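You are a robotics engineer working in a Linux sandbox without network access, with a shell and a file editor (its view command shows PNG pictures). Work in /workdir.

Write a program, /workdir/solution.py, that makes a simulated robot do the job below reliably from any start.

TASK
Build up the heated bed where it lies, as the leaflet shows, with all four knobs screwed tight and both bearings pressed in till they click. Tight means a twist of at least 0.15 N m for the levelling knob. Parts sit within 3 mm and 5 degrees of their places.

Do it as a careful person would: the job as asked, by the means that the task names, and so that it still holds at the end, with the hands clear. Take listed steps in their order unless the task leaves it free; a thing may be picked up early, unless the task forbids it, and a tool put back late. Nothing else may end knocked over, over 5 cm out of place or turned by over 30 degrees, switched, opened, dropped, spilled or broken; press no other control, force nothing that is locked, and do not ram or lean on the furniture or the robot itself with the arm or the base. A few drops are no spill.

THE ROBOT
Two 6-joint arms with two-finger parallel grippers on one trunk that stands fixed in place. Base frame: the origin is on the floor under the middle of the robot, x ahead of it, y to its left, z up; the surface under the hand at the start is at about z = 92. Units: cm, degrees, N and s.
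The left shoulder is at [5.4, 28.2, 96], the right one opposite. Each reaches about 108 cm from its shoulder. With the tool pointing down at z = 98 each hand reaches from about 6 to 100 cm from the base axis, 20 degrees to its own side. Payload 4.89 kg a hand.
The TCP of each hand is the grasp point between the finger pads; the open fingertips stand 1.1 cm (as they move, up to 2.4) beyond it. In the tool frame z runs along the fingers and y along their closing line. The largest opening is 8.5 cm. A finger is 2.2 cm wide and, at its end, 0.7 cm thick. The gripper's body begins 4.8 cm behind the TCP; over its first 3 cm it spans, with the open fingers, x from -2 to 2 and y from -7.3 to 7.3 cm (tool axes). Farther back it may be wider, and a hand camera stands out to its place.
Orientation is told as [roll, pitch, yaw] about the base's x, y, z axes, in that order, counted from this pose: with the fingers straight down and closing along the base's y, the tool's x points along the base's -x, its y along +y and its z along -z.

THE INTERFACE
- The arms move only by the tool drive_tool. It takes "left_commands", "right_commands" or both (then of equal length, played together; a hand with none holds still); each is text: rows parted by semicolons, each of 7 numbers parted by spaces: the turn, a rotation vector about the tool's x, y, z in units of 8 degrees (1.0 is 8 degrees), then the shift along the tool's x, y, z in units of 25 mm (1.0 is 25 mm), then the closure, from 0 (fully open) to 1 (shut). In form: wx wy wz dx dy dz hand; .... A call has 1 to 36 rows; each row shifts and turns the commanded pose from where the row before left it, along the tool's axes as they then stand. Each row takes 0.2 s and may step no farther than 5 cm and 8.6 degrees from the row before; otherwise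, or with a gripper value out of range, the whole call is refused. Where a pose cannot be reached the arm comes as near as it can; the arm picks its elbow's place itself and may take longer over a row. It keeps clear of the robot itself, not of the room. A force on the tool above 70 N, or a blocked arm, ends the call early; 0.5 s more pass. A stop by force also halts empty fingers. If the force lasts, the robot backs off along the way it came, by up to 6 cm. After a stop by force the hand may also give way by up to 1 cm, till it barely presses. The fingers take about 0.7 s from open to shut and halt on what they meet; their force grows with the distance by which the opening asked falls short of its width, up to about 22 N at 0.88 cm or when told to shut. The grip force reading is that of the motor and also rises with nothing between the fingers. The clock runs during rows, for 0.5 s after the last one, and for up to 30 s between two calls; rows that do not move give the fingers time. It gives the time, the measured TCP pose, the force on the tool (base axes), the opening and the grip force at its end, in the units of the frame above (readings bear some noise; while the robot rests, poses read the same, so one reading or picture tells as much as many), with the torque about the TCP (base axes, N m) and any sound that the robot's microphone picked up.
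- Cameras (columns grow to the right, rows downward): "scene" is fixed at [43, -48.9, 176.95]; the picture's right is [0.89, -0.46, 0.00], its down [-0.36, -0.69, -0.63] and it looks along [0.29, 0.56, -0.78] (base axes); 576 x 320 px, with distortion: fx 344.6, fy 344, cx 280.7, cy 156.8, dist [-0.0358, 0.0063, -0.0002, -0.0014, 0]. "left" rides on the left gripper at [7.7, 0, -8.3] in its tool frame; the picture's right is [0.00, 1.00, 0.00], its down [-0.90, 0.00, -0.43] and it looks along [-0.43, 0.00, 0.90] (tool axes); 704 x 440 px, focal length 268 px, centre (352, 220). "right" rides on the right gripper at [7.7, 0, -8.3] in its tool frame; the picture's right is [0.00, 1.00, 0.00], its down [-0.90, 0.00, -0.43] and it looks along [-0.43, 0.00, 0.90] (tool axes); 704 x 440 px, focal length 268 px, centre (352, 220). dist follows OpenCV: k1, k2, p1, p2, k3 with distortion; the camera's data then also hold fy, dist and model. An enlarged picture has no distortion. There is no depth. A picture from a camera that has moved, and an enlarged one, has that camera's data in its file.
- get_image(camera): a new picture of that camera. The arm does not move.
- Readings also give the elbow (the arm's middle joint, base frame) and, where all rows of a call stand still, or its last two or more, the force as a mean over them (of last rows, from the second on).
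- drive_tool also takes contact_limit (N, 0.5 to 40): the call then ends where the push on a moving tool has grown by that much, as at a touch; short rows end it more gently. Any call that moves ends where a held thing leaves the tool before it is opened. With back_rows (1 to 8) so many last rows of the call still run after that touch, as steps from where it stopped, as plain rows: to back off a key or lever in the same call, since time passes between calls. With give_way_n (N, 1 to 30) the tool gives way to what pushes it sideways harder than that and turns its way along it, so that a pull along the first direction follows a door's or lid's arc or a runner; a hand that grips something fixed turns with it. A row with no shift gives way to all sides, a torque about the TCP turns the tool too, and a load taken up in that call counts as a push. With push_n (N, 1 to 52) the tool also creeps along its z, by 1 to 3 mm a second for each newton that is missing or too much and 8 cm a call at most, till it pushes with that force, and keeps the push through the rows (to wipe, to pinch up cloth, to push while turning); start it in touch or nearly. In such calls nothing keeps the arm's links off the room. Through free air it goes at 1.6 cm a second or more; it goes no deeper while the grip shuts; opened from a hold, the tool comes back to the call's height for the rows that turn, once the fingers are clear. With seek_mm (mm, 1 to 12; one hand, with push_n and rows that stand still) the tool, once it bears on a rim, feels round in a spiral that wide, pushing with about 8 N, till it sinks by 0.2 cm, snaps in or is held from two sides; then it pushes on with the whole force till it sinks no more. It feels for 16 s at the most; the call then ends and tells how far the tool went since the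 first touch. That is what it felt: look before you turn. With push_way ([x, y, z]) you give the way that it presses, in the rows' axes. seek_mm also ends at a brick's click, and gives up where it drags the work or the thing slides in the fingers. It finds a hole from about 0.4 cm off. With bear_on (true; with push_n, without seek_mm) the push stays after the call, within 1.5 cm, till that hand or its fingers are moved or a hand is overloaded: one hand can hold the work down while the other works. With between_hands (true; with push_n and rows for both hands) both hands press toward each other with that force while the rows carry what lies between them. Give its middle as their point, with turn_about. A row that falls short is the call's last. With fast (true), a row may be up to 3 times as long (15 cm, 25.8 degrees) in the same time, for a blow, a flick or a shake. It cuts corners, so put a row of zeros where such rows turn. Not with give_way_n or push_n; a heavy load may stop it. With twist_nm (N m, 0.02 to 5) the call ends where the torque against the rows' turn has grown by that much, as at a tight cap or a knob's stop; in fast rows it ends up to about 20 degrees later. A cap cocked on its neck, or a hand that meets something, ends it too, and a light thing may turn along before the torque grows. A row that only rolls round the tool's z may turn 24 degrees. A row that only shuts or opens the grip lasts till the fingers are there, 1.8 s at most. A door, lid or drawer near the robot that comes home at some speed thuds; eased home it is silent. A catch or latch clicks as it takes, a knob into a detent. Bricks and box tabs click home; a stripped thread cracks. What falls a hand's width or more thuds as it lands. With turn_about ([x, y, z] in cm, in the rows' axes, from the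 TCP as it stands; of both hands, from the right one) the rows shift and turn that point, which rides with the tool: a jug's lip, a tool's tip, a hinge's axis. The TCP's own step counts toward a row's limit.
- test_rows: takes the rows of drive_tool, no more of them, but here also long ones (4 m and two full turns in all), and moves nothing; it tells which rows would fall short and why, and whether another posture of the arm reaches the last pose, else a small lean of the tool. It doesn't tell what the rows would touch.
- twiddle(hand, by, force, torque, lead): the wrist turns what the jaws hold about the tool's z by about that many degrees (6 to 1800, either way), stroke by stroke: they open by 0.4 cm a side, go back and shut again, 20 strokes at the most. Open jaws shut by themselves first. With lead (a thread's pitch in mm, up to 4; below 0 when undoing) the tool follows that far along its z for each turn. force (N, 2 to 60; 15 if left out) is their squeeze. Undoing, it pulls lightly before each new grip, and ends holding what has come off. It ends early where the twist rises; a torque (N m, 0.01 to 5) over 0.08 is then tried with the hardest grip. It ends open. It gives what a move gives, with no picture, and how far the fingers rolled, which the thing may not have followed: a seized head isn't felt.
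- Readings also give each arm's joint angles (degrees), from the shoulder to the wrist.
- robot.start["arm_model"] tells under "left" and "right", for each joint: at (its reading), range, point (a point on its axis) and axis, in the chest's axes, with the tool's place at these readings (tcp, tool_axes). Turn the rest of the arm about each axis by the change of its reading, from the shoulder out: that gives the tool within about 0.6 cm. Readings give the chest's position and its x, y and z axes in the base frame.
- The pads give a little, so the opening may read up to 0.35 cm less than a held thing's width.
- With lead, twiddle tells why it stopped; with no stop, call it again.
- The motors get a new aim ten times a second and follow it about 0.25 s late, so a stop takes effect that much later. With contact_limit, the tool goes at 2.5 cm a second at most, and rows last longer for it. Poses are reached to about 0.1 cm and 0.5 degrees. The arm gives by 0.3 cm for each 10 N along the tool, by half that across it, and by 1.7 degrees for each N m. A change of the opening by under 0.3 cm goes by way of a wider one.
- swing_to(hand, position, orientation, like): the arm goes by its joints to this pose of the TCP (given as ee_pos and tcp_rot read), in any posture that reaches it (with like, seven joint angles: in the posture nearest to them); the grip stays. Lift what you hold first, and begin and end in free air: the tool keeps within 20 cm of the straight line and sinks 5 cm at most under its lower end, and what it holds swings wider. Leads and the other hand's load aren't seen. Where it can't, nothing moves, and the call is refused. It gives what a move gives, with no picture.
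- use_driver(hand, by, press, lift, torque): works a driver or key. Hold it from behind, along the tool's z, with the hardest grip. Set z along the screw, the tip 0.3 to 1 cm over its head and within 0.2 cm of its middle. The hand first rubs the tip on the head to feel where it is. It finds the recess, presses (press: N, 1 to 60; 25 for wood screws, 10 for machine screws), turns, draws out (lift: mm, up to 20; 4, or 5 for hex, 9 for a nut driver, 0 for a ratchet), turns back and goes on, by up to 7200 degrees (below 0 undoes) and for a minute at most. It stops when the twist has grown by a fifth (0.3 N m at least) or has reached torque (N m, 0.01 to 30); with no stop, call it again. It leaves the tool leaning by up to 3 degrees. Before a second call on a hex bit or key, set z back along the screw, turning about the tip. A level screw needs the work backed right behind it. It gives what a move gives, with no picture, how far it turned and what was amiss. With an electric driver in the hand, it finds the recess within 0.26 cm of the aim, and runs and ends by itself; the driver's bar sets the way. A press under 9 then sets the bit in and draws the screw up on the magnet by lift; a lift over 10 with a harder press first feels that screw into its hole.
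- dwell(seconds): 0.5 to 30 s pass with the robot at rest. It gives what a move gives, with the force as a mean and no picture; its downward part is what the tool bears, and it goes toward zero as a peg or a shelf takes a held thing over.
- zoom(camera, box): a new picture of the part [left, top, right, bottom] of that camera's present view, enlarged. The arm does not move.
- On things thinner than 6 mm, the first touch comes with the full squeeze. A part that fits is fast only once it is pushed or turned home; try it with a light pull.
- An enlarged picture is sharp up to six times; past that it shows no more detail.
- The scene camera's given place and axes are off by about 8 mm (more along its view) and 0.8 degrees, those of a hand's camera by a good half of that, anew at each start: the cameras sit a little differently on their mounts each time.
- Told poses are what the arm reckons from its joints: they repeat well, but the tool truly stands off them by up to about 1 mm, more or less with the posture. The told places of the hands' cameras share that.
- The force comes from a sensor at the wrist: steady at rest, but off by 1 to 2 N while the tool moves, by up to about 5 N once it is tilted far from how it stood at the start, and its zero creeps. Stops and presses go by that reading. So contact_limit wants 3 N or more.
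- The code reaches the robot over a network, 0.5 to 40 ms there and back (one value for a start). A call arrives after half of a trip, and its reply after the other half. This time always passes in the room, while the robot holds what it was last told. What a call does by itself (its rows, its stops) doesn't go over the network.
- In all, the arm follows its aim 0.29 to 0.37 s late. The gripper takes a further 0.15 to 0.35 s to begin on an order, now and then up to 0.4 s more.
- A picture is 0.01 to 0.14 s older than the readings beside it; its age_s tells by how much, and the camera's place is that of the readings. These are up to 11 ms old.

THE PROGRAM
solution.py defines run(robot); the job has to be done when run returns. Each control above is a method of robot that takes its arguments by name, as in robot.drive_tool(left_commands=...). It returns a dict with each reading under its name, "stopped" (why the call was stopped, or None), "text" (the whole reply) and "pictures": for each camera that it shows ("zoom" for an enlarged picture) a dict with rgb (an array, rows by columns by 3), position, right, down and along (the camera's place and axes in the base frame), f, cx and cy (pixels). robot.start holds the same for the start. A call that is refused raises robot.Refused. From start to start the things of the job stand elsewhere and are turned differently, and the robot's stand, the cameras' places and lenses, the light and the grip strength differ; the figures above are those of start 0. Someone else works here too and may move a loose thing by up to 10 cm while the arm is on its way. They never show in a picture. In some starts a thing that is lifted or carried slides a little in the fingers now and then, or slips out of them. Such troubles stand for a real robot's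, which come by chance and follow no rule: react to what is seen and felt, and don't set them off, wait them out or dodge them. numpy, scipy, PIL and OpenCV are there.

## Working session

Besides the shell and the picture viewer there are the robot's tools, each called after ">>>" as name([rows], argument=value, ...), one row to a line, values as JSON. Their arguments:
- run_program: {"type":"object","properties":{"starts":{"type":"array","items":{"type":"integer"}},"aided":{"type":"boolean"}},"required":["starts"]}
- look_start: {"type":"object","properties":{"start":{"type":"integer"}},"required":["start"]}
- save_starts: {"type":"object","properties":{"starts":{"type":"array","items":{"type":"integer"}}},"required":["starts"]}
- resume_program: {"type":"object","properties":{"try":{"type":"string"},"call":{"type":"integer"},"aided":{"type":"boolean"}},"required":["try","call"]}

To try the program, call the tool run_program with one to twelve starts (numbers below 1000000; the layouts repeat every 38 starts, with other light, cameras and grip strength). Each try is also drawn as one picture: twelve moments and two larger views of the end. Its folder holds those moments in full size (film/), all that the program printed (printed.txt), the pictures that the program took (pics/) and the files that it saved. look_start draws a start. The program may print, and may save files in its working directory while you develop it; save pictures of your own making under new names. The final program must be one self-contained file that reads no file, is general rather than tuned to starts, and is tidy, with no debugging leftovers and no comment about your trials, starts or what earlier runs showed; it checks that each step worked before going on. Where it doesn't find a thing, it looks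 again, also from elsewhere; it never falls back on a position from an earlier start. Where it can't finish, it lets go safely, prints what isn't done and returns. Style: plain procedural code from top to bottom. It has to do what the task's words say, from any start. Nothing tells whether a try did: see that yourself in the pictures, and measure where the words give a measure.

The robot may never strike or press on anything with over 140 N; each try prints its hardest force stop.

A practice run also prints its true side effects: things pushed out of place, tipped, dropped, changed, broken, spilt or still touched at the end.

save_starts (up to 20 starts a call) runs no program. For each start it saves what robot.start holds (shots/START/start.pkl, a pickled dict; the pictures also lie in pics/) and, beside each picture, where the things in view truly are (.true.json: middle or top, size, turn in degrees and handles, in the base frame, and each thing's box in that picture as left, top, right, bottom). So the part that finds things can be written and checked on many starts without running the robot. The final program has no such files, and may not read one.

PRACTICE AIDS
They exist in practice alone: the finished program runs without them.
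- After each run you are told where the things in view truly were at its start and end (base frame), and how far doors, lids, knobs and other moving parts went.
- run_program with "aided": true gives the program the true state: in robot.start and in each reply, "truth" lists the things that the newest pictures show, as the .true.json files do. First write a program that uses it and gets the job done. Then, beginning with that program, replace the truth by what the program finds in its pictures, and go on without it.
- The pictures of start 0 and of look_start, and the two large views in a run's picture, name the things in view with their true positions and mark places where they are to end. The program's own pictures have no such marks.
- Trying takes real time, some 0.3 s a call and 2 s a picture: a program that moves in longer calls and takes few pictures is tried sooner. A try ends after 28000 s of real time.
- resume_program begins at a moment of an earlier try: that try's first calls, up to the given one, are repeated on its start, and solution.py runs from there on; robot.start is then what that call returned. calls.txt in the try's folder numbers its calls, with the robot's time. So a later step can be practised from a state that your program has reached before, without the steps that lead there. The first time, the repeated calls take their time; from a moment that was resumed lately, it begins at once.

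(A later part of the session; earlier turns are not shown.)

```bash
cd /workdir; cat dev/p4_plan.py
```

```text
# ---------------------------------------------------------------- room for the gripper

MAP_CORNER, MAP_SIZE = np.array([10.0, -100.0]), np.array([600, 1000])


def cells(points):
    return np.clip(np.round((points[..., :2] - MAP_CORNER) * 5).astype(np.int32), 0, MAP_SIZE - 1)


def leaflet_back(thing):
    """By how much the leaflet must stand farther back, going by a thing that lies in the groove before it."""
    x, y, up = placed(compose(inverse(now.bed), thing.pose), thing.part.points).T
    before = now.leaflet["right"] + 2 < y.mean() < now.leaflet["left"] - 2 and x.mean() < LEAFLET_X + 1
    return np.clip(np.max(x - LEAFLET_SLOPE * up) - LEAFLET_X, 0, 1) if before else 0


def height_map(without=None, widen=0.2):
    """How high things stand over the table, at 5 cells a cm, each widened by so much."""
    low = -BED_THICK - BOARD_THICK
    fixed = [box(*(np.outer(BOARD_HALF, (-1, 1))), (low, -BED_THICK)), box((-8.8, 8.8), (-8.8, 8.8), (0,))]
    pieces = [placed(now.bed, piece) for piece in fixed + BED_FITTINGS]
    edges = np.array([[now.leaflet["left"] + 0.7], [now.leaflet["right"] - 0.7]])
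    back = leaflet_back(without) if without else 0
    pieces += [on_leaflet(edges, up + np.array([0, 0.25]), back).reshape(-1, 3) for up in np.arange(-1, 28, 0.25)]
    mating = CLIPS if without and without.part is BEARING else []
    pieces += [placed(thing.pose, piece) for thing in known_things(without)
               for piece in thing.part.pieces + thing.part.plain if not any(piece is clip for clip in mating)]
    heights = np.full(MAP_SIZE[::-1], now.bed[0][2] + low, np.float32)
    for corners in sorted(pieces, key=lambda corners: corners[:, 2].max()):
        cv2.fillConvexPoly(heights, cv2.convexHull(cells(corners)), float(corners[:, 2].max()))
    return cv2.dilate(heights, disc(2 * widen + 0.1))


def over(heights, points):
    """By how much the points clear the map."""
    u, v = cells(points).T
    return np.min(points[:, 2] - heights[v, u])


def half_gripper(width):
    """A finger, its rib, its links, the body, the wrist, the camera and the box opposite it: their spans
    in the tool's frame, and a fitting distance between points that fill them."""
    tip, gap = tip_length(width), width / 2
    return [((-1.1, 1.1), (gap, gap + 0.75), (tip - 3.4, tip), 0.45),
            ((-0.8, 0.8), (gap + 0.75, gap + 1.6), (tip - 3.4, tip - 0.6), 0.55),
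            ((-2, 2), (gap, gap + 3.2), (-4.8, tip - 3.4), 1.1),
            ((-2, 2), (0.5, 7.3), (-7.8, -4.8), 1.5),
            ((-4.5, 4.5), (1, 4.5), (-24, -7.8), 3),
            ((4.5, 11), (1, 3), (-13, -7), 2),
            ((-6.8, -4.5), (0.7, 2.1), (-12.5, -7.5), 1.5)]


@functools.lru_cache(maxsize=None)
def gripper(width):
    """Points that fill the gripper at this opening, in the tool's frame."""
    points = np.vstack([box(*(np.linspace(a, b, int(np.ceil((b - a) / step)) + 1) for a, b in spans))
                        for *spans, step in half_gripper(width)])
    return np.vstack([points, points * (1, -1, 1)])


def fingers(tool, width):
    """The fingers and their links as solids."""
    return [placed(tool, box(*spans) * (1, side, 1)) for *spans, _ in half_gripper(width)[:3] for side in (1, -1)]


def strain(hand, pose, rise, widths, heights, room=0.15):
    """How awkward it is to stand at this pose and rise from it, with these openings; inf if it can't be."""
    arm = posture(hand, pose)
    spare = min(arm.spare, posture(hand, shifted(pose, rise * UP)).spare)
    if spare < 0.5 or abs(arm.roll) > 166 or over(heights, arm.wrist[None]) < 9:
        return np.inf
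    if any(over(heights, placed(pose, gripper(width))) < room for width in widths):
        return np.inf
    return (arm.roll / 100) ** 2 + 0.4 * max(0, 3 - spare)


# ---------------------------------------------------------------- choosing a grip

WIDE_OPEN, JUST_OPEN = 1.4, 0.9  # added to a part's width: to take it, and to let it go or take it from a tight place


def grips(thing, holds, tilts, offsets):
    """Ways to hold the thing, easiest first: (cost, tool pose in the thing's frame, hold)."""
    found = []
    R = thing.pose[1]
    for rank, way in enumerate(holds):
        lines = [way.line, -way.line] if way.line is not None else [turn(UP, a) @ LEFT for a in range(0, 360, 15)]
        for closing in (R @ line for line in lines):
            if abs(closing[2]) > (0.05 if way.line is None else 0.45):
                continue
            across = unit(np.cross(UP, closing))
            straight = np.stack([across, closing, np.cross(across, closing)], axis=1)
            shallower = np.arange(0, way.depth - way.least + 0.01, 0.1)
            for tilt, offset, less in itertools.product(tilts, offsets, shallower):
                axes = R.T @ straight @ turn(LEFT, -tilt)
                at = way.middle + axes @ (offset, 0, way.depth - less - tip_length(way.width))
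                cost = 4 * rank + (tilt / 15) ** 2 / 2 + abs(tilt) / 20 + 3 * less + 1.5 * abs(offset)
                found.append((cost, (at, axes), way))
    return sorted(found, key=lambda grip: grip[0])


def best_plan(thing, candidates, targets, wider=WIDE_OPEN):
    """The easiest way for one hand to take the thing to one of the targets, or None.
    For a grip, targets gives (cost, the thing's pose there, rise over it), easiest first."""
    heights = height_map(without=thing)
    foot = placed(thing.pose, thing.part.points)[:, 2].min()
    best = Record(cost=np.inf)
    for cost, grip, way in candidates:
        if cost >= best.cost:
            break
        pick, width = compose(thing.pose, grip), way.width
        if placed(pick, gripper(width))[:, 2].min() < foot + way.floor:
            continue
        for hand in HANDS:
            so_far = cost + strain(hand, pick, 2, (width + wider, width), heights, way.room)
            for more, pose, rise in targets(grip) if so_far < best.cost else ():
                if so_far + more >= best.cost:
                    break
                place = compose(pose, grip)
                total = so_far + more + strain(hand, place, rise, (width + JUST_OPEN, width), heights)
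                if thing.part is KNOB and total < best.cost:
                    total += strain(hand, spun(place, pose[0], -FIRST_TURN), 0, (width + JUST_OPEN,), heights) / 4
                if total < best.cost:
                    best = Record(cost=total, hand=hand, grip=grip, width=width, wider=wider, pose=pose)
    return best if best.cost < np.inf else None


def hover_height(part, seat):
    """How far over its seat a part is held for a last look."""
    if part is BEARING:
        return 2.0
    return now.bed[0][2] + STUD_HEIGHT + 1.0 - seat[0][2]


def plan_to_seat(thing, seats):
    step = {BRACKET: 360, PLATE: 180, BEARING: 180}.get(thing.part, 15)
    targets = [(0, spun(seat, seat[0], yaw), hover_height(thing.part, seat))
               for seat in seats for yaw in range(0, 360, step)]
    candidates = grips(thing, thing.part.holds, (0, 10, 15, 20, 25, 30, -10, -20), (0,))
    return best_plan(thing, candidates, lambda grip: targets)


def free_spot(thing):
    """A level place in front of the board, with room around it, that both arms reach with ease."""
    radius = np.ptp(thing.part.points[:, 0]) * 0.7 + 3
    highest = height_map(without=thing, widen=radius)
    table = now.bed[0][2] - BED_THICK - BOARD_THICK
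    places = [np.array([now.bed[0][0] - BOARD_HALF[0] - radius - back, y, table])
              for back in (2, 6, 10) for y in range(-24, 25, 3)]
    places = [place for place in places if over(highest, place[None]) > -0.01]
    if not places:
        raise Trouble("no free place on the table")
    return min(places, key=lambda place: abs(place[1]) - place[0] + 0.1 * np.linalg.norm(place - thing.pose[0]))


def set_down_targets(thing, spot, grip):
    """Poses at the spot in which the held thing is upright, or so nearly that it falls upright.
    Failing that, one that lies on its side or head goes on its side, where it is easier to take."""
    part = thing.part
    up = grip[1].T @ UP
    if part in SPACERS + (BEARING,) and up[2] > 0:
        up = -up
    upright = np.degrees(np.arctan2(-up[0], -up[2])) if abs(up[1]) < 0.5 else 99
    found = []
    for quarter, spare in itertools.product((0, 1), (0, 10, 20, 30) if part is BRACKET else (0, 10, 18)):
        tilt = upright - np.sign(upright) * (90 * quarter + spare)
        if -62 < tilt < 36 and spare <= abs(upright) and (lean(thing.pose) > 60 or not quarter):
            for yaw in range(0, 360, 30):
                R = tool_axes(yaw, tilt) @ grip[1].T
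                at = spot - R @ part.middle
                at[2] = spot[2] - (part.points @ R[2]).min()
                askew = abs(heading(R[:, 0])) / 40 if part is BRACKET else 0
                found.append(((tilt / 15) ** 2 / 4 + spare / 4 + 20 * quarter + askew, (at, R), 3))
    return sorted(found, key=lambda target: target[0])


def plan_to_table(thing):
    """The easiest way to take a thing that lies badly and set it down in the open, or None."""
    part, targets = thing.part, functools.partial(set_down_targets, thing, free_spot(thing))
    for holds, wider, steps in ((part.holds, WIDE_OPEN, 3), (part.holds, JUST_OPEN, 4 if part is BEARING else 3),
                                (part.nips, JUST_OPEN, 4)):
        tilts = range(-60 if lean(thing.pose) > 8 or holds is part.nips else -35, 36, 5)
        plan = best_plan(thing, grips(thing, holds, tilts, 0.3 * np.arange(-steps, steps + 1)), targets, wider)
        if plan:
            return plan
    return None


def footprint(points):
    return cv2.convexHull(points[:, :2].astype(np.float32))


def way_out(thing, tool, width):
    """The shortest level shift that takes the gripped thing out from under the fitted ones; None if it lies free."""
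    heights, points = height_map(without=thing), placed(thing.pose, thing.part.points)
    roofs = [footprint(piece) for other in now.things if other.fitted for piece in solids(other.part, other.pose)
             if piece[:, 2].min() > points[:, 2].max() - 0.3]
    for far, way in itertools.product(np.arange(0, 4.1, 0.4), ring(1, 0, 16)):
        if all(cv2.intersectConvexConvex(footprint(points + far * way), roof)[0] < 0.01 for roof in roofs):
            if far == 0:
                break
            if over(heights, placed(shifted(tool, (far + 0.3) * way), gripper(width))) > 0:
                return (far + 0.3) * way
    return None


DRAG = 5.0


def plan_drag(thing):
    """Where shut fingers can bear on top of a thing that is hemmed in, and the way to drag it clear; or None."""
    heights, middle = height_map(without=thing), placed(thing.pose, thing.part.middle)
    crowding = cv2.GaussianBlur(np.clip(heights - now.bed[0][2], 0, 3), (0, 0), 15)
    points = placed(thing.pose, thing.part.points)
    tops = points[points[:, 2] > points[:, 2].max() - 0.1]
    stances = ((0, 0), (0, 0.4), (0, 0.75), (15, 0), (30, 0), (45, 0))  # the tilt, and how far out the tips stand
    best = Record(cost=np.inf)
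    for way, share in itertools.product(ring(1, 0, 17)[:-1], (0.75, 1, 0.4, 0)):
        touch = share * tops[np.argmax(tops @ way)] + (1 - share) * tops.mean(axis=0)
        askew = 1 - unit((touch - middle) * (1, 1, 0) + 0.3 * way) @ way
        crowded = crowding[tuple(cells(middle + DRAG * way)[::-1])]
        for hand, (tilt, out), yaw in itertools.product(HANDS, stances, range(0, 360, 30)):
            axes = tool_axes(yaw, tilt)
            pose = touch + out * way - axes @ (1.1 * (tilt > 0), 0, tip_length(0)), axes
            cost = 6 * crowded + 3 * askew + tilt / 15 + 3 * out + abs(share - 0.75)
            if cost < best.cost:
                cost += max(strain(hand, shifted(pose, far * way), 3, (0,), heights) for far in (0, 1.5, 3, DRAG))
            if cost < best.cost:
                best = Record(cost=cost, hand=hand, pose=pose, way=way)
    return best if best.cost < np.inf else None


FIRST_TURN = 50
KNOB_OPEN, KNOB_HOLD = 4.3, 2.9


def knob_grip(foot, yaw, tilt):
    way, axes = KNOB.holds[0], tool_axes(yaw, tilt)
    return foot + way.middle + axes[:, 2] * (way.depth - tilt / 150 - tip_length(way.width)), axes


def plan_strokes(knob):
    """The hand, tilt and span of yaw for the longest strokes that turn this knob."""
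    heights, foot = height_map(without=knob), knob.pose[0]
    plans = []
    for hand, tilt in itertools.product(HANDS, (0, 20, 30)):
        ahead = heading(foot - now.arm[hand].base)
        yaws = ahead + np.arange(-180, 181, 6)
        fine = [strain(hand, knob_grip(foot, yaw, tilt), 0, (KNOB_OPEN, 3.3), heights, 0.08) < np.inf for yaw in yaws]
        for usable, run in itertools.groupby(range(len(yaws)), fine.__getitem__):
            run = yaws[list(run)]
            if usable:
                spare = posture(hand, knob_grip(foot, run.mean(), tilt)).spare
                merit = np.ptp(run) - tilt + min(spare, 8)
                plans.append(Record(merit=merit, hand=hand, tilt=tilt, first=run[-1], last=run[0]))
    if all(plan.merit < 10 for plan in plans):
        raise Trouble("no hand can turn the knob")
    return max(plans, key=lambda plan: plan.merit)
```

```bash
cd /workdir; sed -n 1,330p dev/p5_act.py
```

```text
# ---------------------------------------------------------------- moving the working hand

def parking_pose(hand):
    return np.array([42, 40 * SIDE[hand], TABLE_Z + 28]), TOOL_DOWN


def use(hand):
    """Makes this the working hand, once the other one is out of the way."""
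    if now.hand != hand:
        travel(parking_pose(now.hand), 8.5)
    now.hand = hand


def lift_needed(poses, width, room):
    """For each pose, by how much it must rise for the hand and its load to have this room."""
    if now.bed is None:
        return np.zeros(len(poses))
    heights = height_map(without=now.held, widen=2.2)
    body = gripper(round(width, 1))
    if now.held:
        body = np.vstack([body, placed(inverse(now.grip), now.held.part.points)])
    return np.array([max(0, room - over(heights, placed(pose, body))) for pose in poses])


def held_pose():
    return compose(tool_pose(now.hand), inverse(now.grip))


def lose_held():
    """Notes that the held thing has left the fingers, so that it is first sought below them."""
    thing, pose = now.held, held_pose()
    fall = max(over(height_map(without=thing), pose[0][None]), pose[0][2] - now.bed[0][2] - 2.1)
    thing.pose, now.held = shifted(pose, -fall * UP), None
    now.dropped_at = thing.pose[0]
    return thing


def still_held():
    """Checks the fingers' opening."""
    if now.held and abs(opening(now.hand) - now.width) > 0.45:
        raise Trouble(f"the {lose_held().part.name} is not in the fingers")


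def go(poses, width=None, **options):
    """Drives through free air, where any stop means trouble."""
    why = drive(now.hand, poses, width, **options)
    if why:
        hold_still(now.hand, 3)
    still_held()
    if why:
        raise Trouble(why)


def travel(goal, width=None, **options):
    """To the goal, over whatever stands in the way; but a load goes round the leaflet's corner, not over it."""
    hand = now.hand
    now.aim[hand] = tool_pose(hand)
    straight = [now.aim[hand]] + path(hand, goal, 2.5 if now.held else 4.5)
    bulge = np.sin(np.linspace(0, np.pi, len(straight)))
    routes = []
    for back in (0, 3, 6, 9, 12) if now.held else (0,):
        poses = [shifted(pose, -back * share * AHEAD) for pose, share in zip(straight, bulge)]
        lifts = maximum_filter1d(lift_needed(poses, max(opening(hand), width or 0), 1.0), 3)
        routes.append((lifts.max() + 0.3 * back, [shifted(pose, lift * UP) for pose, lift in zip(poses, lifts)]))
    poses = min(routes, key=lambda route: route[0])[1]
    go([within_reach(hand, pose, 0.3) for pose in poses] + [goal] * 3, width, **options)


def settle(goal):
    """To a nearby goal, correcting by the arm's readings."""
    for _ in range(3):
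        now.aim[now.hand] = tool_pose(now.hand)
        go([goal] * 2)
        if np.linalg.norm(tool_pose(now.hand)[0] - goal[0]) < 0.04:
            break


def line(start, by, step):
    count = max(1, int(np.ceil(np.linalg.norm(by) / step)))
    return [shifted(start, by * k / count) for k in range(1, count + 1)]


def lower(by, limit, step=0.25):
    """Feels its way along this shift; returns why it stopped, or None."""
    why = drive(now.hand, line(now.aim[now.hand], by, step), contact_limit=limit)
    still_held()
    return why


def rise(by, way=UP):
    poses = line(now.aim[now.hand], by * way, 1.0)
    go([within_reach(now.hand, pose, 0.3) for pose in poses] + [within_reach(now.hand, poses[-1], 0.3)])


def grip_to(width):
    hold_still(now.hand, 1, width)


def push(poses, force, **options):
    """Runs through the poses while pushing straight down."""
    down = [float(v) for v in -now.aim[now.hand][1][2]]
    drive(now.hand, poses, push_n=force, push_way=down, **options)
    still_held()


# ---------------------------------------------------------------- looking

def look(point=None, size=None):
    """A picture by the working hand: all that it sees, or so many cm around a point."""
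    hand = now.hand
    if point is None:
        picture = as_picture(now.robot.get_image(camera=hand)["pictures"][hand], hand)
    else:
        whole = Record(**vars(now.whole[hand]))
        whole.told = compose(tool_pose(hand), now.eye[hand])
        full = np.array(whole.rgb.shape[1::-1])
        half = full / 2 * np.clip(size * pixels_per_cm(whole, point) / full[1], 1 / 6, 1)
        middle = np.clip(project(whole, point), half, full - half)
        corners = [int(v) for v in np.r_[middle - half, middle + half]]
        picture = as_picture(now.robot.zoom(camera=hand, box=corners)["pictures"]["zoom"], hand)
    picture.hidden = covered(picture, fingers(tool_pose(hand), opening(hand) - 0.1))
    return picture


def look_at(part, pose, spare=3.0):
    return look(placed(pose, part.middle), np.ptp(part.points, axis=0).max() + spare)


def view(point, swing, tilt, distance, off=0):
    """Brings the camera this far from the point, which it then sees off degrees from its middle."""
    hand = now.hand
    eye = now.eye[hand]
    R = tool_axes(heading(point - now.arm[hand].base) + swing, tilt)
    pose = within_reach(hand, (point - R @ (eye[0] + distance * turn(LEFT, -off) @ eye[1][:, 2]), R), 1)
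    gently = {"contact_limit": 12} if off_board(point) > NEARBY else {}
    travel(within_reach(hand, shifted(pose, lift_needed([pose], 8.5, 2.0)[0] * UP), 1), 8.5, **gently)


def lookout(hand, ahead, aside):
    """A whole picture from high up, at this offset from the bed."""
    use(hand)
    at = now.bed[0] * (1, 1, 0) + (ahead, aside * SIDE[hand], TABLE_Z + 30)
    travel(within_reach(hand, (at, tool_axes(0, 15)), 1), 8.5)
    return look()


def locate_bed():
    """Seeks the red bed from one place after another, and tells its corners apart by the terminals."""
    for x, y, hand in itertools.product((58, 72, 44), (10, 32), HANDS):
        use(hand)
        travel((np.array([x, y * SIDE[hand], TABLE_Z + 30]), tool_axes(0, 15)), 8.5)
        bed = find_bed(look())
        if bed is None:
            continue
        picture = look(bed[0], 24)
        bed = fit([picture], BED, bed, (2, 2, 0.01, 0.01, 0.01, 10), reaches=(1.5, 1, 0.5, 0.3, 0.2, 0.1))
        note("bed", bed[0], agreement([picture], BED, bed))  #dbg
        if agreement([picture], BED, bed) > 0.3:
            poses = [spun(bed, bed[0], yaw) for yaw in (0, 90, 180, 270)]
            if now.bed is None:
                now.bed = max(poses, key=lambda pose: terminals_shine(picture, pose))
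            move_bed(max(poses, key=lambda pose: pose[1][:, 0] @ now.bed[1][:, 0]))
            now.bed_lost, now.bed_just_found = False, True
            return
    raise Trouble("the heated bed was not found")


def calibrate():
    """Learns how each hand's camera sits from views of the bed, and how wide the leaflet stands."""
    views = {}
    for hand in HANDS:
        whole = lookout(hand, -18, 8)
        views[hand] = [look(now.bed[0], 22)]
        for swing, tilt, distance, off in ((-70, 0, 22, 0), (0, -10, 23, 10), (70, 0, 22, 0), (0, 25, 22, -3)):
            view(now.bed[0], swing, tilt, distance, off)
            views[hand].append(look(now.bed[0], 22))
        views[hand].append(whole)
    off = np.mean([fit_mount(views[hand][:-1], now.bed, 5)[0][2] for hand in HANDS]) - now.bed[0][2]
    level = shifted(now.bed, (off - np.clip(off, -0.2, 0.2)) * UP)
    for hand in HANDS:
        now.bed = fit_mount(views[hand][:-1], level, 0.001)
        note("calib", hand, now.bed[0], off, now.mount[hand][0], agreement(views[hand][:-1], BED, now.bed))  #dbg
        if agreement(views[hand][:-1], BED, now.bed) < 0.4:
            raise Trouble("the bed's edges were not seen clearly")
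        now.leaflet[hand] = leaflet_edge(views[hand][-1])
    note("leaflet", now.leaflet)  #dbg


def middle_of(thing):
    return placed(thing.pose, thing.part.middle)


def missing(part):
    return part.count - sum(thing.part is part for thing in known_things())


def kinds_like(part):
    """The kinds of part with this one's colour that are still to be fitted."""
    return [other for other in PARTS if other.colour == part.colour
            and other.count > sum(thing.fitted and thing.part is other for thing in now.things)]


def identify(spot, parts):
    """Notes which of these parts lies at the spot, if any, by an enlarged picture that is centred on it."""
    for _ in range(3):
        picture = allow_for_others(look(spot, 18 if PLATE in parts else 11), parts[0])
        pose, score, part = best_match([picture], parts, spot)
        record("identify", [picture], part, pose, score)  #dbg
        off_centre = (placed(pose, part.middle) - spot) * (1, 1, 0)
        if score < LIKELY - 0.15 or np.linalg.norm(off_centre) < 1.8:
            break
        spot = spot + off_centre
    new = Record(part=part, pose=pose, score=score, fitted=False, takes=0, turned=0)
    if any(np.linalg.norm((middle_of(new) - place)[:2]) < 3 for place in now.doubted):
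        new.score = min(score, SURE)
    rivals = [thing for thing in now.things if thing.part in parts and not thing.fitted
              and np.linalg.norm((middle_of(thing) - middle_of(new))[:2]) < 1.5]
    least = LIKELY if off_board(spot) < NEARBY else SURE
    if new.score > least and all(thing.score < score for thing in rivals):
        now.things = [thing for thing in now.things if thing not in rivals] + [new]


def survey(offsets):
    """Seeks the parts that are not known for sure, from lookouts at these offsets on both sides of the bed.
    Pale ones are easily mistaken in a single view, so these are then examined, the most doubtful first."""
    now.things = known_things()
    for hand, (ahead, aside) in itertools.product(sorted(HANDS, key=lambda hand: hand != now.hand), offsets):
        if all(missing(part) <= 0 for part in PARTS):
            break
        picture = lookout(hand, ahead, aside)
        for part in (PLATE, KNOB, LONG_SPACER, SHORT_SPACER, BEARING):
            for spot in spots(picture, part):
                taken = part.shine and any(np.linalg.norm(middle_of(known) - spot) < 2.8 for known in lookalikes(part))
                if not taken and any(missing(other) > 0 for other in kinds_like(part)):
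                    identify(spot, kinds_like(part))
    for thing in sorted(known_things(), key=lambda thing: thing.score):
        if thing.part.shine and thing.score < 1:
            examine(thing)
    note("survey", " ".join(f"{t.part.name[:3]}{middle_of(t)[:2].round().astype(int)}{t.score:.2f}" for t in now.things if not t.fitted))  #dbg


def at_rest(pictures, part, pose):
    """The pose made exact where the part plainly stands or lies flat, on the board or the table."""
    middle, R = placed(pose, part.middle), pose[1]
    highest = np.argmax(abs(R[2]))
    tip = lean_vector(R[:, highest] * np.sign(R[2, highest]))
    hard_to_see = part is BEARING or (part is KNOB and R[2, 2] < -0.5)
    if np.linalg.norm(tip) > (25 if hard_to_see else 2.5 if part is PLATE else 7):
        return pose
    R = turn(tip, -1) @ R
    flat = middle - R @ part.middle, R
    if hard_to_see:
        flat, score = best_fit(pictures, part, nudged(flat, np.eye(3)), give=(1, 1, 1, 0.01, 0.01, 10), reaches=FINE)
        if score < agreement(pictures, part, pose) - 0.1:
            return pose
    for ground in now.bed[0][2] - np.array([BED_THICK, BED_THICK + BOARD_THICK]):
        gap = ground - placed(flat, part.points)[:, 2].min()
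        if -0.14 < gap < 0.25:
            return shifted(flat, gap * UP)
    return flat


def forget(thing):
    """Drops a thing from the list. Whatever looks pale at its place later is not taken for sure."""
    now.things.remove(thing)
    if thing.part.shine:
        now.doubted.append(middle_of(thing))


def examine(thing):
    """Measures what the thing is and how it lies, from two or three sides. One that isn't there is forgotten.
    True if it is what it was taken for."""
    part, middle = thing.part, middle_of(thing)
    use(min(HANDS, key=lambda hand: np.linalg.norm(middle - now.arm[hand].base) - 6 * (hand == now.hand)))
    pictures = []
    for swing in (-35, 35, 0):
        view(middle, swing, 10 if swing else -15, 23)
        pictures.append(allow_for_others(look(middle, 18 if part is PLATE else 13), part, thing))
        if len(pictures) > 1:
            pose, score, seen = best_match(pictures, kinds_like(part), middle, nudged(thing.pose, 2 * np.eye(3)))
            record("examine", pictures, seen, pose, score)  #dbg
            off_centre = placed(pose, seen.middle) - middle
            if score < LIKELY - 0.15 or (score > SURE and np.linalg.norm(off_centre) < 2):
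                break
            middle = middle + off_centre
    if score < LIKELY + (0 if part.colour else 0.1):
        forget(thing)
        return False
    thing.part, thing.pose, thing.score = seen, at_rest(pictures, seen, pose), 1
    return seen is part


def move_bed(bed):
    """Notes the bed's new pose; what is fitted has moved with it."""
    for thing in now.things:
        if thing.fitted:
            thing.pose = compose(compose(bed, inverse(now.bed)), thing.pose)
    now.bed = bed


def see_bed():
    """The bed has some play between its stops: finds where it is now, as the working arm sees it.
    It goes by the bed's edges, but for a bearing by the plate's clips."""
    if now.held and now.held.part is BEARING:
        part, offset, picture = PLATE, PLATE_SEAT, look(placed(now.bed, PLATE_SEAT + UP), 12)
    else:
        part, offset, picture = BED, 0, look(tool_pose(now.hand)[0] * (0.5, 0.5, 0) + now.bed[0] * (0.5, 0.5, 1), 26)
    in_front = [thing for thing in now.things if thing.fitted and thing.part is not part]
    picture.hidden |= mask_of(picture, in_front + ([Record(part=now.held.part, pose=held_pose())] if now.held else []))
    guess = shifted(now.bed, offset)
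    pose, score = best_fit([picture], part, [guess], give=(0.15, 0.15, 0.001, 0.001, 0.001, 0.7),
                           reaches=(0.4, 0.3, 0.2, 0.12, 0.1))
    record("bed", [picture], part, pose, score, guess)  #dbg
    moved, better = best_fit([picture], part, nudged(guess, 4 * np.eye(3)[:2]), give=(3, 3, 0.001, 0.001, 0.001, 5),
                             reaches=(1.2, 0.8, 0.5, 0.3, 0.2, 0.12, 0.1))
    if better > score + 0.15:
        note("   BED MOVED", moved[0] - guess[0], better)  #dbg
        pose, score = moved, better
    if score > 0.2:
        move_bed(shifted(pose, -offset))
    elif not now.bed_just_found:
        now.bed_lost = True
        raise Trouble("the heated bed is not where it was")
    now.bed_just_found = False


def see_held():
    """Finds how the held thing sits in the fingers by now; if it has slid, then most likely downward."""
```

```bash
cd /workdir; sed -n 330,624p dev/p5_act.py; cat dev/p6_main.py
```

```text
    """Finds how the held thing sits in the fingers by now; if it has slid, then most likely downward."""
    part, guess, axes = now.held.part, held_pose(), tool_pose(now.hand)[1]
    picture = look_at(part, guess, 2.5)
    pose, score = best_fit([picture], part, [guess], give=(0.06, 0.03, 0.15, 0.3, 2, 0.5), axes=axes, reaches=FINE)
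    sunk = [shifted(guess, -depth * UP) for depth in (0.25, 0.5, 0.8)]
    for guesses, give in ((sunk, (0.06, 0.03, 0.15, 0.3, 5, 0.5)),
                          (nudged(guess, axes.T[::2]), (0.3, 0.03, 0.3, 0.3, 15, 0.5))):
        slid, better = best_fit([picture], part, guesses, give=give, axes=axes, reaches=FINE)
        if better > score + 0.08:
            pose, score = slid, better
        if score > LIKELY:
            break
    record("held", [picture], part, pose, score, guess)  #dbg
    if score < LIKELY - 0.15:
        raise Trouble(f"the {part.name} has shifted in the fingers")
    now.grip = compose(inverse(pose), tool_pose(now.hand))


def sits_at(part, pose, seat):
    """Whether the part is so near its seat that it must be down on its stud, or between its clips."""
    pose = compose(inverse(seat), plainest(part, pose))
    yaw = heading(pose[1][:, 0])
    yaw = yaw if part is BRACKET else wrap(2 * yaw) / 2 if part in (PLATE, BEARING) else 0
    highest = 0.85 if part is BEARING else 0.38
    return np.hypot(*pose[0][:2]) < 0.5 and -0.38 < pose[0][2] < highest and lean(pose) < 6 and abs(yaw) < 5


def see_seated(part, seat):
    """The pose of a part that should be at or over its seat, and its agreement with a picture."""
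    picture = look_at(part, seat)
    guesses = [shifted(seat, height * UP) for height in (0, 0.4, 0.8)]
    pose, score = best_fit([picture], part, guesses, give=(0.05, 0.05, 0.5, 1.5, 1.5, 2), reaches=FINE)
    record("seated", [picture], part, pose, score, seat)  #dbg
    return pose, score


# ---------------------------------------------------------------- handling parts

def take(thing, plan):
    """Makes sure that the thing is still there, grips it and lifts it a little."""
    part = thing.part
    use(plan.hand)
    pick = compose(thing.pose, plan.grip)
    way_up = unit(UP - pick[1][2, 1] * pick[1][:, 1])
    travel(within_reach(plan.hand, shifted(pick, 4.5 * way_up)), plan.width + plan.wider)
    picture = allow_for_others(look_at(part, thing.pose, 4.0), part, thing)
    yaw_give = 0.01 if part is KNOB or part in SPACERS else 2
    pose = fit([picture], part, thing.pose, (0.2, 0.2, 0.01, 0.01, 0.01, yaw_give), reaches=FINE)
    record("over", [picture], part, pose, agreement([picture], part, pose), thing.pose)  #dbg
    if agreement([picture], part, pose) < LIKELY - 0.1 or np.linalg.norm(pose[0] - thing.pose[0]) > 0.5:
        raise Trouble(f"the {part.name} has moved")
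    pick = compose(pose, plan.grip)
    settle(shifted(pick, 2 * way_up))
    lower(-2 * way_up, 6, 0.4)
    if (tool_pose(plan.hand)[0] - pick[0]) @ way_up > 0.3:
        raise Trouble(f"the fingers met something over the {part.name}")
    grip_to(0)
    tool = tool_pose(plan.hand)
    now.held, now.width = thing, plan.width
    thing.takes += 1
    centred = shifted(pose, pick[1][:, 1] * (pick[1][:, 1] @ (tool[0] - pick[0])))
    now.grip = compose(inverse(centred), (tool[0], pick[1]))
    note("   took", part.name, plan.hand, "w", opening(plan.hand), "off", (tool[0] - pick[0]) @ pick[1])  #dbg
    still_held()
    sideways = way_out(thing, tool, plan.width)
    if sideways is not None:
        note("   way out", sideways)  #dbg
        lower(sideways + 0.1 * UP, 4)
    rise(3, way_up)


def drag(thing, plan):
    """Bears lightly on the thing with shut fingers and draws it out into the open."""
    use(plan.hand)
    travel(within_reach(plan.hand, shifted(plan.pose, 4.5 * UP)), 0)
    settle(shifted(plan.pose, 0.8 * UP))
    lower(-1.5 * UP, 3, 0.1)
    go([shifted(now.aim[plan.hand], -0.1 * UP)])
    note("   bears", tool_pose(plan.hand)[0] - plan.pose[0], now.reading[now.hand + "_wrist_force"])  #dbg
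    lower(DRAG * plan.way, 10, 0.4)
    thing.pose = shifted(thing.pose, 0.7 * (tool_pose(plan.hand)[0] - plan.pose[0]) * (1, 1, 0))
    thing.takes, now.dropped_at = thing.takes + 1, thing.pose[0]
    note("   dragged", tool_pose(plan.hand)[0] - plan.pose[0], now.reading[now.hand + "_wrist_force"])  #dbg
    rise(4.5)


def release():
    grip_to(now.width + JUST_OPEN)
    now.held = None


def set_down(pose):
    """Puts the held thing on the table at this pose, and lets go."""
    thing = now.held
    travel(shifted(compose(pose, now.grip), 2.2 * UP))
    lower(-1.2 * UP, 5, 0.4) or lower(-1.5 * UP, 3.5, 0.15)
    thing.pose = plainest(thing.part, held_pose())
    note("   set down", thing.pose[0] - pose[0], now.reading[now.hand + "_wrist_force"])  #dbg
    release()
    rise(4)


def height_over(seat):
    """How far the held thing still is over its seat."""
    return held_pose()[0][2] - seat[0][2]


def slide_on(seat):
    """Lowers the held thing over its stud or studs, feeling for the hole if it catches. True once it is down."""
    part = now.held.part
    lower(-(height_over(seat) + 0.15) * UP, 4)
    note("   lowered", height_over(seat), now.reading[now.hand + "_wrist_force"])  #dbg
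    on_tip = now.bed[0][2] + STUD_HEIGHT - seat[0][2]
    if height_over(seat) > max(on_tip - 0.6, 0.15):
        before = tool_pose(now.hand)[0]  #dbg
        push([now.aim[now.hand]] * 5, 6, seek_mm=4)
        note("   sought", height_over(seat), tool_pose(now.hand)[0] - before)  #dbg
        if 0.15 < height_over(seat) < on_tip - 0.15:
            lower(-(height_over(seat) + 0.15) * UP, 5)
    if part is BRACKET and 0.2 < height_over(seat) < 1:
        push([spun(now.aim[now.hand], seat[0], yaw) for yaw in 4 * np.sin(np.linspace(0, 2 * np.pi, 24))], 4)
        note("   wiggled", height_over(seat))  #dbg
    return height_over(seat) < {KNOB: 0.2, BRACKET: 0.3}.get(part, 0.7)


def press_in(seat):
    """Presses the held bearing into its clips. True once it has clicked or lies between them."""
    now.sounds = ""
    drive(now.hand, line(now.aim[now.hand], -(height_over(seat) + 0.3) * UP, 0.15), contact_limit=20)
    note("   pressed", height_over(seat), now.sounds, now.reading[now.hand + "_wrist_force"])  #dbg
    if "snap" not in now.sounds:
        still_held()
    return height_over(seat) < 0.75


def press_home(bearing, seat):
    """Presses a bearing that lies between its clips right down, with shut fingers."""
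    heights = height_map(without=bearing)
    plans = []
    for hand, tilt, yaw in itertools.product(HANDS, (0, 10, 20, 30), (0, 180)):
        axes = seat[1] @ tool_axes(yaw, tilt)
        pose = placed(seat, BEARING.middle) - axes[:, 2] * (BEARING.middle[2] + tip_length(0)), axes
        plans.append((strain(hand, pose, 3, (0,), heights) + tilt / 5, hand, pose))
    cost, hand, pose = min(plans, key=lambda plan: plan[0])
    if cost == np.inf:
        raise Trouble("no hand can press the bearing in")
    use(hand)
    travel(shifted(pose, 3 * UP), 0)
    settle(shifted(pose, 1.2 * UP))
    lower(-2 * UP, 20, 0.15)
    height = tool_pose(hand)[0][2] - pose[0][2]
    note("   pressed home", height, now.sounds, now.reading[now.hand + "_wrist_force"])  #dbg
    rise(3)
    if not -0.45 < height < 0.25:
        raise Trouble("the bearing did not click in")


def arc(start, axis, degrees, step):
    count = max(1, int(np.ceil(abs(degrees) / step)))
    return [spun(start, axis, degrees * k / count) for k in range(1, count + 1)]


def put_on(plan):
    """Brings the held thing to its seat, lets go and checks by eye that it sits there."""
    thing, part = now.held, now.held.part
    on_bed = compose(inverse(now.bed), plan.pose)
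    height = hover_height(part, plan.pose)
    for _ in range(3):
        travel(shifted(compose(compose(now.bed, on_bed), now.grip), height * UP))
        see_held()
        see_bed()
        seat = compose(now.bed, on_bed)
        settle(shifted(compose(seat, now.grip), (height - 0.4) * UP))
        if press_in(seat) if part is BEARING else slide_on(seat):
            break
        rise(height - height_over(seat))
    else:
        raise Trouble(f"the {part.name} did not go home")
    thing.pose = seat = shifted(seat, (held_pose()[0] - seat[0]) * (1, 1, 0))
    if part is KNOB:
        push(arc(now.aim[now.hand], seat[0], -FIRST_TURN, 6), 4)
    release()
    rise(4.5)
    pose, score = see_seated(part, seat)
    if score < LIKELY - 0.15 or not sits_at(part, pose, seat):
        raise Trouble(f"the {part.name} does not look seated")
    if part is BEARING and ("snap" not in now.sounds or pose[0][2] - seat[0][2] > 0.3):
        press_home(thing, seat)


def let_go():
    """Frees the working hand after a trouble; what it holds goes on the table."""
    try:
        rise(4)
        if now.held:
            heights = height_map(without=now.held)
            for _, pose, height in set_down_targets(now.held, free_spot(now.held), now.grip):
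                if strain(now.hand, compose(pose, now.grip), height, (now.width + JUST_OPEN,), heights, 0) < np.inf:
                    return set_down(pose)
    except Trouble as trouble:
        print(f"While letting go: {trouble}.")
    if now.held:
        drive(now.hand, line(now.aim[now.hand], -12 * UP, 0.4), contact_limit=4)
        lose_held()
        grip_to(now.width + JUST_OPEN)
        drive(now.hand, line(now.aim[now.hand], 5 * UP, 1))


# ---------------------------------------------------------------- screwing

THREAD_LENGTH, THREAD_TURN = 0.5, 2250  # cm and degrees from where a knob starts down to the plate
TIGHT, FIRM = 0.22, 0.3  # N m: the least twist that is accepted, and the one aimed at


def twist(axis):
    """The torque on the tool about the vertical through this point, in N m."""
    lever = (tool_pose(now.hand)[0] - axis) / 100
    return now.reading[now.hand + "_wrist_torque"][2] + np.cross(lever, now.reading[now.hand + "_wrist_force"])[2]


def foot_of(knob):
    """Where the knob's foot is on its stud, going by how far it has been turned."""
    return knob.pose[0] + THREAD_LENGTH * max(0, 1 - knob.turned / THREAD_TURN) * UP


def swing_back(plan, foot, yaw):
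    """Opens the fingers round the knob and turns them from this yaw back to the start of a stroke."""
    grip_to(KNOB_OPEN)
    now.aim[now.hand] = tool_pose(now.hand)
    poses = arc(knob_grip(foot, yaw, plan.tilt), foot, plan.first - yaw, 24)
    go(poses + poses[-1:], most_turn=25.5, fast=True)
    settle(poses[-1])


def grip_knob(width):
    grip_to(width)
    if opening(now.hand) < KNOB_HOLD + 0.1:
        raise Trouble("there is no knob between the fingers")


def stroke(plan, knob, first):
    """Runs the knob on with a light grip. Returns by how much the fingers turned, and whether it grew stiff."""
    grip_knob(KNOB_HOLD)
    start, span, why = now.aim[now.hand], plan.first - plan.last, None
    if first:
        push(arc(start, knob.pose[0], -min(span, 96), 8), 4)
    else:
        step = (16 if plan.tilt else 23) / (1 if knob.turned < 0.75 * THREAD_TURN else 1.5)
        why = drive(now.hand, arc(start, knob.pose[0], -span, step), most_turn=24, twist_nm=0.12, fast=plan.tilt > 0)
    note("      stroke", round(knob.turned), twist(knob.pose[0]), now.reading[now.hand + "_wrist_force"], opening(plan.hand))  #dbg
    return (heading(start[1][:, 1]) - heading(tool_pose(now.hand)[1][:, 1]) + 10) % 360 - 10, bool(why)


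def tighten(plan, knob, step, goal):
    """Turns the knob on in small steps with the full grip, till the twist reaches the goal or the stroke ends.
    Returns by how much the fingers turned, and the highest twist."""
    zero, twists = twist(knob.pose[0]), [0]
    grip_knob(0)
    while max(twists) < goal and step * len(twists) <= min(plan.first - plan.last, 16 * step):
        go(arc(now.aim[now.hand], knob.pose[0], -step, step))
        twists.append(twist(knob.pose[0]) - zero)
    note("      twists", round(knob.turned), np.array(twists))  #dbg
    return step * (len(twists) - 1), max(twists)


def screw_down(knob):
    """Turns the knob, stroke by stroke, till it is down on the plate and has felt tight twice running."""
    plan = plan_strokes(knob)
    note("   strokes", vars(plan))  #dbg
    use(plan.hand)
    yaw = (plan.first + plan.last) / 2
    travel(within_reach(plan.hand, shifted(knob_grip(foot_of(knob), yaw, plan.tilt), 4 * UP)), KNOB_OPEN)
    see_bed()
    around = knob_grip(foot_of(knob), yaw, plan.tilt)
    settle(within_reach(plan.hand, shifted(around, 1.5 * UP), 0.3))
    if lower(around[0] - tool_pose(plan.hand)[0], 6, 0.4):
        raise Trouble("the fingers met something over the knob")
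    begun, stiff, felt_tight = knob.turned, False, 0
    while felt_tight < 2:
        if knob.turned > max(begun, THREAD_TURN) + 900:
            raise Trouble("the knob turns without getting tight")
        swing_back(plan, foot_of(knob), yaw)
        if stiff:
            by, highest = tighten(plan, knob, 3, TIGHT) if felt_tight else tighten(plan, knob, 5, FIRM)
            stiff = highest > TIGHT and knob.turned > 0.85 * THREAD_TURN
            felt_tight = felt_tight + 1 if stiff else 0
        else:
            by, stiff = stroke(plan, knob, first=knob.turned == begun)
        yaw, knob.turned = plan.first - by, knob.turned + max(by, 10)
    grip_to(KNOB_OPEN)
    rise(4.5)
    see_bed()
    pose, score = see_seated(KNOB, knob.pose)
    if score < LIKELY - 0.15 or pose[0][2] - knob.pose[0][2] > 0.3:
        raise Trouble("the knob is stiff but does not look down on the plate")


# ---------------------------------------------------------------- the job

# The leaflet's steps: each part with its seats, in the bed's frame.
STEPS = (
    (BRACKET, [STUDS[0]]),
    (SHORT_SPACER, [STUDS[0] + 0.4 * UP]),
    (LONG_SPACER, STUDS[1:]),
    (PLATE, [PLATE_SEAT]),
    (KNOB, [stud + 2.1 * UP for stud in STUDS]),
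    (BEARING, [2.1 * UP + SEAT_X * way for way in (AHEAD, -AHEAD)]),
)

# Where the hand stands to seek parts: so far ahead of the bed, and so far out to its own side.
NEAR_LOOKOUTS = ((-18, 8), (-18, 32))
OTHER_LOOKOUTS = ((-6, 20), (-4, 44), (-32, 28), (-30, -4))


def with_retries(tries, action, *arguments):
    """Runs the action till it gets through. After each trouble the hand lets go and rises;
    after every third, the loose things are sought afresh."""
    for count in range(1, tries + 1):
        try:
            if now.bed_lost:
                locate_bed()
            return action(*arguments)
        except Trouble as trouble:
            note("trouble", trouble)  #dbg
            print(f"Setback: {trouble}.")
            let_go()
            if count == tries:
                raise
            if count % 3 == 0:
                now.things, now.doubted = [thing for thing in now.things if thing.fitted], []


def loose_thing(part):
    """A loose part of this kind, freshly measured: one that was begun with, else the nearest to the bed."""
    for lookouts in (NEAR_LOOKOUTS, NEAR_LOOKOUTS, OTHER_LOOKOUTS):
        if missing(part) > 0 and not any(thing.takes and not thing.fitted for thing in now.things):
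            survey(lookouts)
        things = [thing for thing in now.things if thing.part is part and not thing.fitted]
        for thing in sorted(things, key=lambda thing: (-thing.takes, -min(thing.score, SURE),
                                                       np.linalg.norm(thing.pose[0] - now.bed[0]))):
            if examine(thing):
                return thing
            if thing.score > SURE:
                break
    raise Trouble(f"no loose {part.name} was found")


def fit_one(part, places):
    """Gets one loose part onto one of these free places, by way of the table where it lies badly.
    Returns the thing and the index of its place."""
    start = THREAD_LENGTH * UP if part is KNOB else 0
    for _ in range(5):
        thing = loose_thing(part)
        seats = [compose(now.bed, (place + start, np.eye(3))) for place in places]
        nearest = min(seats, key=lambda seat: np.linalg.norm(seat[0] - thing.pose[0]))
        if sits_at(part, thing.pose, nearest):
            if part is BEARING:
                press_home(thing, nearest)
            break
        plan = plan_to_seat(thing, seats) if lean(thing.pose) < 8 else None
        aside = plan_to_table(thing) if plan is None or (plan.cost > 7 and not thing.takes) else None
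        if not (plan or aside):
            rescue = plan_drag(thing)
            note("drag", rescue and vars(rescue))  #dbg
            if not rescue:
                forget(thing)
                raise Trouble(f"no hand can take the {part.name} as it lies")
            drag(thing, rescue)
            continue
        note("plan", part.name, "aside" if aside else "direct", (aside or plan).hand, (aside or plan).cost, "tilt", *[tilt_of(compose(p, (aside or plan).grip)[1]) for p in (thing.pose, (aside or plan).pose)])  #dbg
        take(thing, aside or plan)
        if not aside:
            put_on(plan)
            break
        set_down(aside.pose)
    else:
        raise Trouble(f"the {part.name} would not lie well")
    on_bed = compose(inverse(now.bed), thing.pose)[0]
    return thing, int(np.argmin([np.linalg.norm(place - on_bed) for place in places]))


def begin(robot):
    """Sets up what is known at the start."""
    now.robot, now.reading, now.sounds = robot, robot.start, ""
    now.hand, now.held, now.things, now.doubted, now.dropped_at = "right", None, [], [], None
    now.bed, now.bed_lost, now.bed_just_found = None, True, False
    now.arm, now.aim, now.closure, now.mount, now.eye, now.whole, now.leaflet = {}, {}, {}, {}, {}, {}, {}
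    for hand in HANDS:
        now.arm[hand], now.aim[hand], now.closure[hand] = read_arm(robot.start, hand), tool_pose(hand), 0.0
        now.mount[hand], now.leaflet[hand] = ORIGIN, 28 * SIDE[hand]
        now.whole[hand] = as_picture(robot.start["pictures"][hand], hand)
        now.eye[hand] = compose(inverse(tool_pose(hand)), now.whole[hand].told)


def run(robot):
    """Finds the bed, then fits the parts one by one in the leaflet's order, and parks the hand."""
    begin(robot)
    undone = [part.name for part, places in STEPS for _ in places]
    try:
        with_retries(3, calibrate)
        for part, places in STEPS:
            places = list(places)
            while places:
                thing, index = with_retries(8, fit_one, part, places)
                thing.pose, thing.fitted = compose(now.bed, (places.pop(index), np.eye(3))), True
                if part is KNOB:
                    with_retries(3, screw_down, thing)
                undone.remove(part.name)
                note("DONE", part.name); checkpoint()  #dbg
    except (Trouble, robot.Refused) as reason:
        print(f"Stopped: {reason}. Not fitted: {', '.join(undone)}.")
    try:
        if now.held:
            let_go()
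        travel(parking_pose(now.hand), 8.5)
    except (Trouble, robot.Refused) as reason:
        print(f"The hand did not get back to its place: {reason}")
    if not undone:
        print("The bed is built up: four knobs tight, both bearings clicked in.")
```

```bash
cd /workdir; cat dev/rec.py; cat /tmp/sh.py; cat dev/dbg.py; sed -n 1,40p runs/022_start252/log.txt | cut -c1-260
```

```text
exec(open('/workdir/dev/env.py').read())
import os
K={p.name:p for p in PARTS+(BED,)}
def note(*a): pass
def record(*a): pass
def load_log(run):
    L=pickle.load(open(f'/workdir/runs/{run}/log.pkl','rb'))
    for l in L: l['run']=run
    return L
@functools.lru_cache(None)
def files_of(run):
    fs=sorted([f for f in glob.glob(f'/workdir/runs/{run}/pics/*.png') if not f.split('/')[-1].startswith('000_')],key=lambda f:int(f.split('/')[-1].split('_')[0]))
    cs=[int(l.split()[0]) for l in open(f'/workdir/runs/{run}/calls.txt') if l.split()[3] in('zoom','get_image')]
    assert len(fs)==len(cs),(len(fs),len(cs))
    return dict(zip(cs,fs))
def pics_of(l):
    now.mount=l['mount']; out=[]
    for call,hand,shot in l['pics']:
        f=[files_of(l['run'])[call]]
        s=dict(shot); s['rgb']=np.ascontiguousarray(cv2.imread(f[0])[...,::-1]); p=as_picture(s,hand); p.raw=s['rgb']; p.call=call; out.append(p)
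    out[-1].hidden=covered(out[-1],fingers(l['tool'],l['width']-0.1))
    return out
exec(open('/workdir/dev/rec.py').read())
run=sys.argv[1]; F=files_of(run); cs=[int(a) for a in sys.argv[4:]]
cs=[c for c in cs if c in F]
sheet([np.ascontiguousarray(cv2.imread(F[c])[...,::-1]) for c in cs],'tmp_a.png',int(sys.argv[2]),float(sys.argv[3]),[str(c) for c in cs])


import pickle, time, traceback
np.set_printoptions(precision=2, suppress=True, linewidth=200)
DEBUG_HELD = False
LOG, SHOTS, T0, CALLS = [], [], time.time(), [0]
def note(*a):
    text = f"{now.reading['t']:6.0f} c{CALLS[0]} " + " ".join(f"{v:.2f}" if isinstance(v, (float, np.floating)) else str(v) for v in a)
    open("log.txt", "a").write(text + "\n")
    if "TROUBLE" in text: print(text[:150])
def tilt_of(R): return round(np.degrees(np.arctan2(-R[2, 0], -R[2, 2])))
_as_picture = as_picture
def as_picture(shot, hand):
    p = _as_picture(shot, hand); p.shot = {k: v for k, v in shot.items() if k != "rgb"}; p.call = CALLS[0]; p.truth = LAST.get("truth"); return p
LAST = {}
def record(tag, pictures, part, pose, score, ref=None):
    mid = placed(pose, part.middle); tool = tool_pose(now.hand); extra = []
    T = [t for t in pictures[-1].truth or [] if t["name"] == part.name]
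    if T and part is not BED:
        t = min(T, key=lambda t: np.linalg.norm(mid - t["centre"])); extra += ["true", mid - t["centre"], t["tilt"]]
        if tag == "held": extra += ["SHIFT", (t["centre"] - placed(ref, part.middle)) @ tool[1]]
    if ref is not None:
        A = tool[1] if tag in ("held", "slid") else np.eye(3)
        extra += ["d", (mid - placed(ref, part.middle)) @ A, turn_vector(pose[1] @ ref[1].T) @ A]
    else: extra += ["at", mid, "lean", lean(pose)]
    LOG.append(dict(tag=tag, pics=[(p.call, p.hand, p.shot) for p in pictures], mount=dict(now.mount), part=part.name, pose=pose, score=score, ref=ref, tool=tool, width=opening(now.hand)))
    note("  ", tag, part.name[:8], float(score), *extra)
def checkpoint():
    pickle.dump(LOG, open("log.pkl", "wb"))
    pickle.dump(dict(call=CALLS[0], bed=now.bed, mount=now.mount, leaflet=now.leaflet, hand=now.hand, closure=now.closure,
        things=[dict(vars(t), part=t.part.name) for t in now.things]), open(f"state{CALLS[0]}.pkl", "wb"))
class Spy:
    def __init__(self, robot): self._r = robot; self.start = robot.start; self.Refused = robot.Refused
    def __getattr__(self, name):
        def call(**k):
            CALLS[0] += 1; r = getattr(self._r, name)(**k); LAST["truth"] = r.get("truth")
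            if r.get("heard"): note("   HEARD", r["heard"])
            return r
        return call
_run = run
def run(robot):
    try: _run(Spy(robot))
    except Exception: note("CRASH", traceback.format_exc()); raise
    finally: checkpoint(); print("sim", round(now.reading["t"]), "real", round(time.time() - T0), "calls", CALLS[0])
     5 c4 bed [73.53  9.96 93.2 ] 0.85
    42 c27 calib left [74.26 10.03 93.2 ] -0.03 [-0.32  0.55  0.44] 0.85
    42 c27 calib right [74.28 10.1  93.2 ] -0.03 [ 0.04 -0.08  0.82] 0.85
    42 c27 leaflet {'left': np.float64(19.5), 'right': np.float64(-22.25)}
    45 c30    identify carriage 0.81 true [ 0.04  0.19 -0.02] 0 at [77.34 29.19 93.88] lean 0.29
    45 c31    identify levellin 0.91 true [-0.13  0.29  0.32] 0 at [ 60.57 -18.91  93.92] lean 3.33
    45 c32    identify levellin 0.95 true [-0.21  0.25  0.2 ] 0 at [ 81.89 -21.15  93.8 ] lean 2.35
    45 c33    identify levellin 0.90 true [-0.12 -0.08  0.31] 0 at [54.58 22.92 93.01] lean 2.40
    45 c34    identify long spa 0.99 true [-0.19  0.41  0.51] 90 at [ 58.31 -22.79  93.31] lean 89.69
    45 c35    identify long spa 0.97 true [ 0.39 -0.19 -0.49] 0 at [ 73.99 -16.99  93.31] lean 0.61
    45 c36    identify long spa 0.97 true [ 0.54  0.   -0.59] 0 at [77.84 -4.2  93.21] lean 0.24
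    45 c37    identify short sp 0.96 true [ 0.1   0.16 -0.34] 0 at [56.9   8.66 92.36] lean 1.08
    45 c38    identify linear b 0.80 true [-0.15  0.05  0.16] 11 at [72.05 41.05 93.76] lean 1.23
    45 c39    identify cable br 0.93 true [-0.46 -0.34  0.4 ] 0 at [83.84 47.06 93.2 ] lean 0.52
    45 c40    identify linear b 0.30 true [ -5.28 -32.39  -1.4 ] 11 at [66.92  8.61 92.2 ] lean 31.82
    45 c41    identify linear b 0.80 true [-0.3  -0.11  0.29] 11 at [78.9  40.89 93.89] lean 1.56
    56 c44    identify levellin 0.75 true [-0.38  0.17  0.35] 39 at [ 89.12 -21.13  93.55] lean 39.30
    65 c49    examine linear b 0.85 true [-0.03  0.01 -0.07] 11 at [72.17 41.01 93.53] lean 0.21
    76 c53    examine linear b 0.79 true [-0.03 -0.   -0.07] 11 at [79.17 41.   93.53] lean 1.76
    87 c57    examine cable br 0.88 true [-0.08  0.01  0.03] 0 at [84.22 47.41 92.83] lean 0.58
    87 c57 survey car[77 29]0.81 lev[ 61 -19]0.91 lev[ 82 -21]0.95 lev[55 23]0.90 lon[ 58 -23]0.99 lon[ 74 -17]0.97 lon[78 -4]0.97 sho[57  9]0.96 lin[72 41]1.00 cab[84 47]1.00 lin[79 41]1.00 lev[ 89 -21]0.75
    98 c61    examine cable br 0.86 true [-0.08  0.01  0.02] 0 at [84.22 47.41 92.82] lean 0.57
    98 c61 plan cable bracket direct left 6.78 tilt 0 0
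   104 c63    over cable br 0.92 true [-0.06  0.04 -0.  ] 0 d [0.03 0.03 0.  ] [-0.   -0.   -0.15]
   108 c66    stop: stopped in row 1 (left hand): the force on the tool passed its limit at 70 N (the readings are from after the stop); the
   108 c66    took cable bracket left w 1.52 off [-0.03  0.   -0.42]
   108 c66 trouble the cable bracket is not in the fingers
   120 c71    examine cable br 0.86 true [-0.01  0.02  0.01] 0 at [89.49 47.42 92.81] lean 0.35
   126 c73    examine cable br 0.88 true [-0.01  0.03  0.01] 0 at [89.49 47.43 92.81] lean 0.65
   126 c73 plan cable bracket direct left 6.81 tilt 0 0
   136 c75    over cable br 0.94 true [-0.    0.01 -0.  ] 0 d [ 0.01 -0.02  0.  ] [ 0.   -0.   -0.16]
   140 c78    took cable bracket left w 3.88 off [-0.02 -0.02  0.03]
   148 c81    held cable br 0.92 true [-0.    0.05  0.07] 0 SHIFT [-0.02  0.    0.01] d [ 0.03 -0.   -0.06] [-0.02 -0.35  0.06]
   148 c82    bed heated b 0.89 d [-0.02 -0.12 -0.  ] [0.  0.  0.1]
   153 c86    lowered 2.97 [0.3, 0.2, -0.2]
   161 c87    stop: stopped in row 5 (left hand): it sank and bears again, or is held from two sides; the commanded pose is now the measured
   161 c87    sought 0.07 [ 0.22  0.26 -2.91]
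   164 c90    seated cable br 0.59 true [0.07 0.07 0.01] 0 d [-0.11  0.01  0.01] [0.06 0.36 0.21]
   164 c90 DONE cable bracket
   171 c94    examine short sp 0.89 true [-0.02 -0.01 -0.05] 0 at [56.78  8.49 92.65] lean 0.33
```

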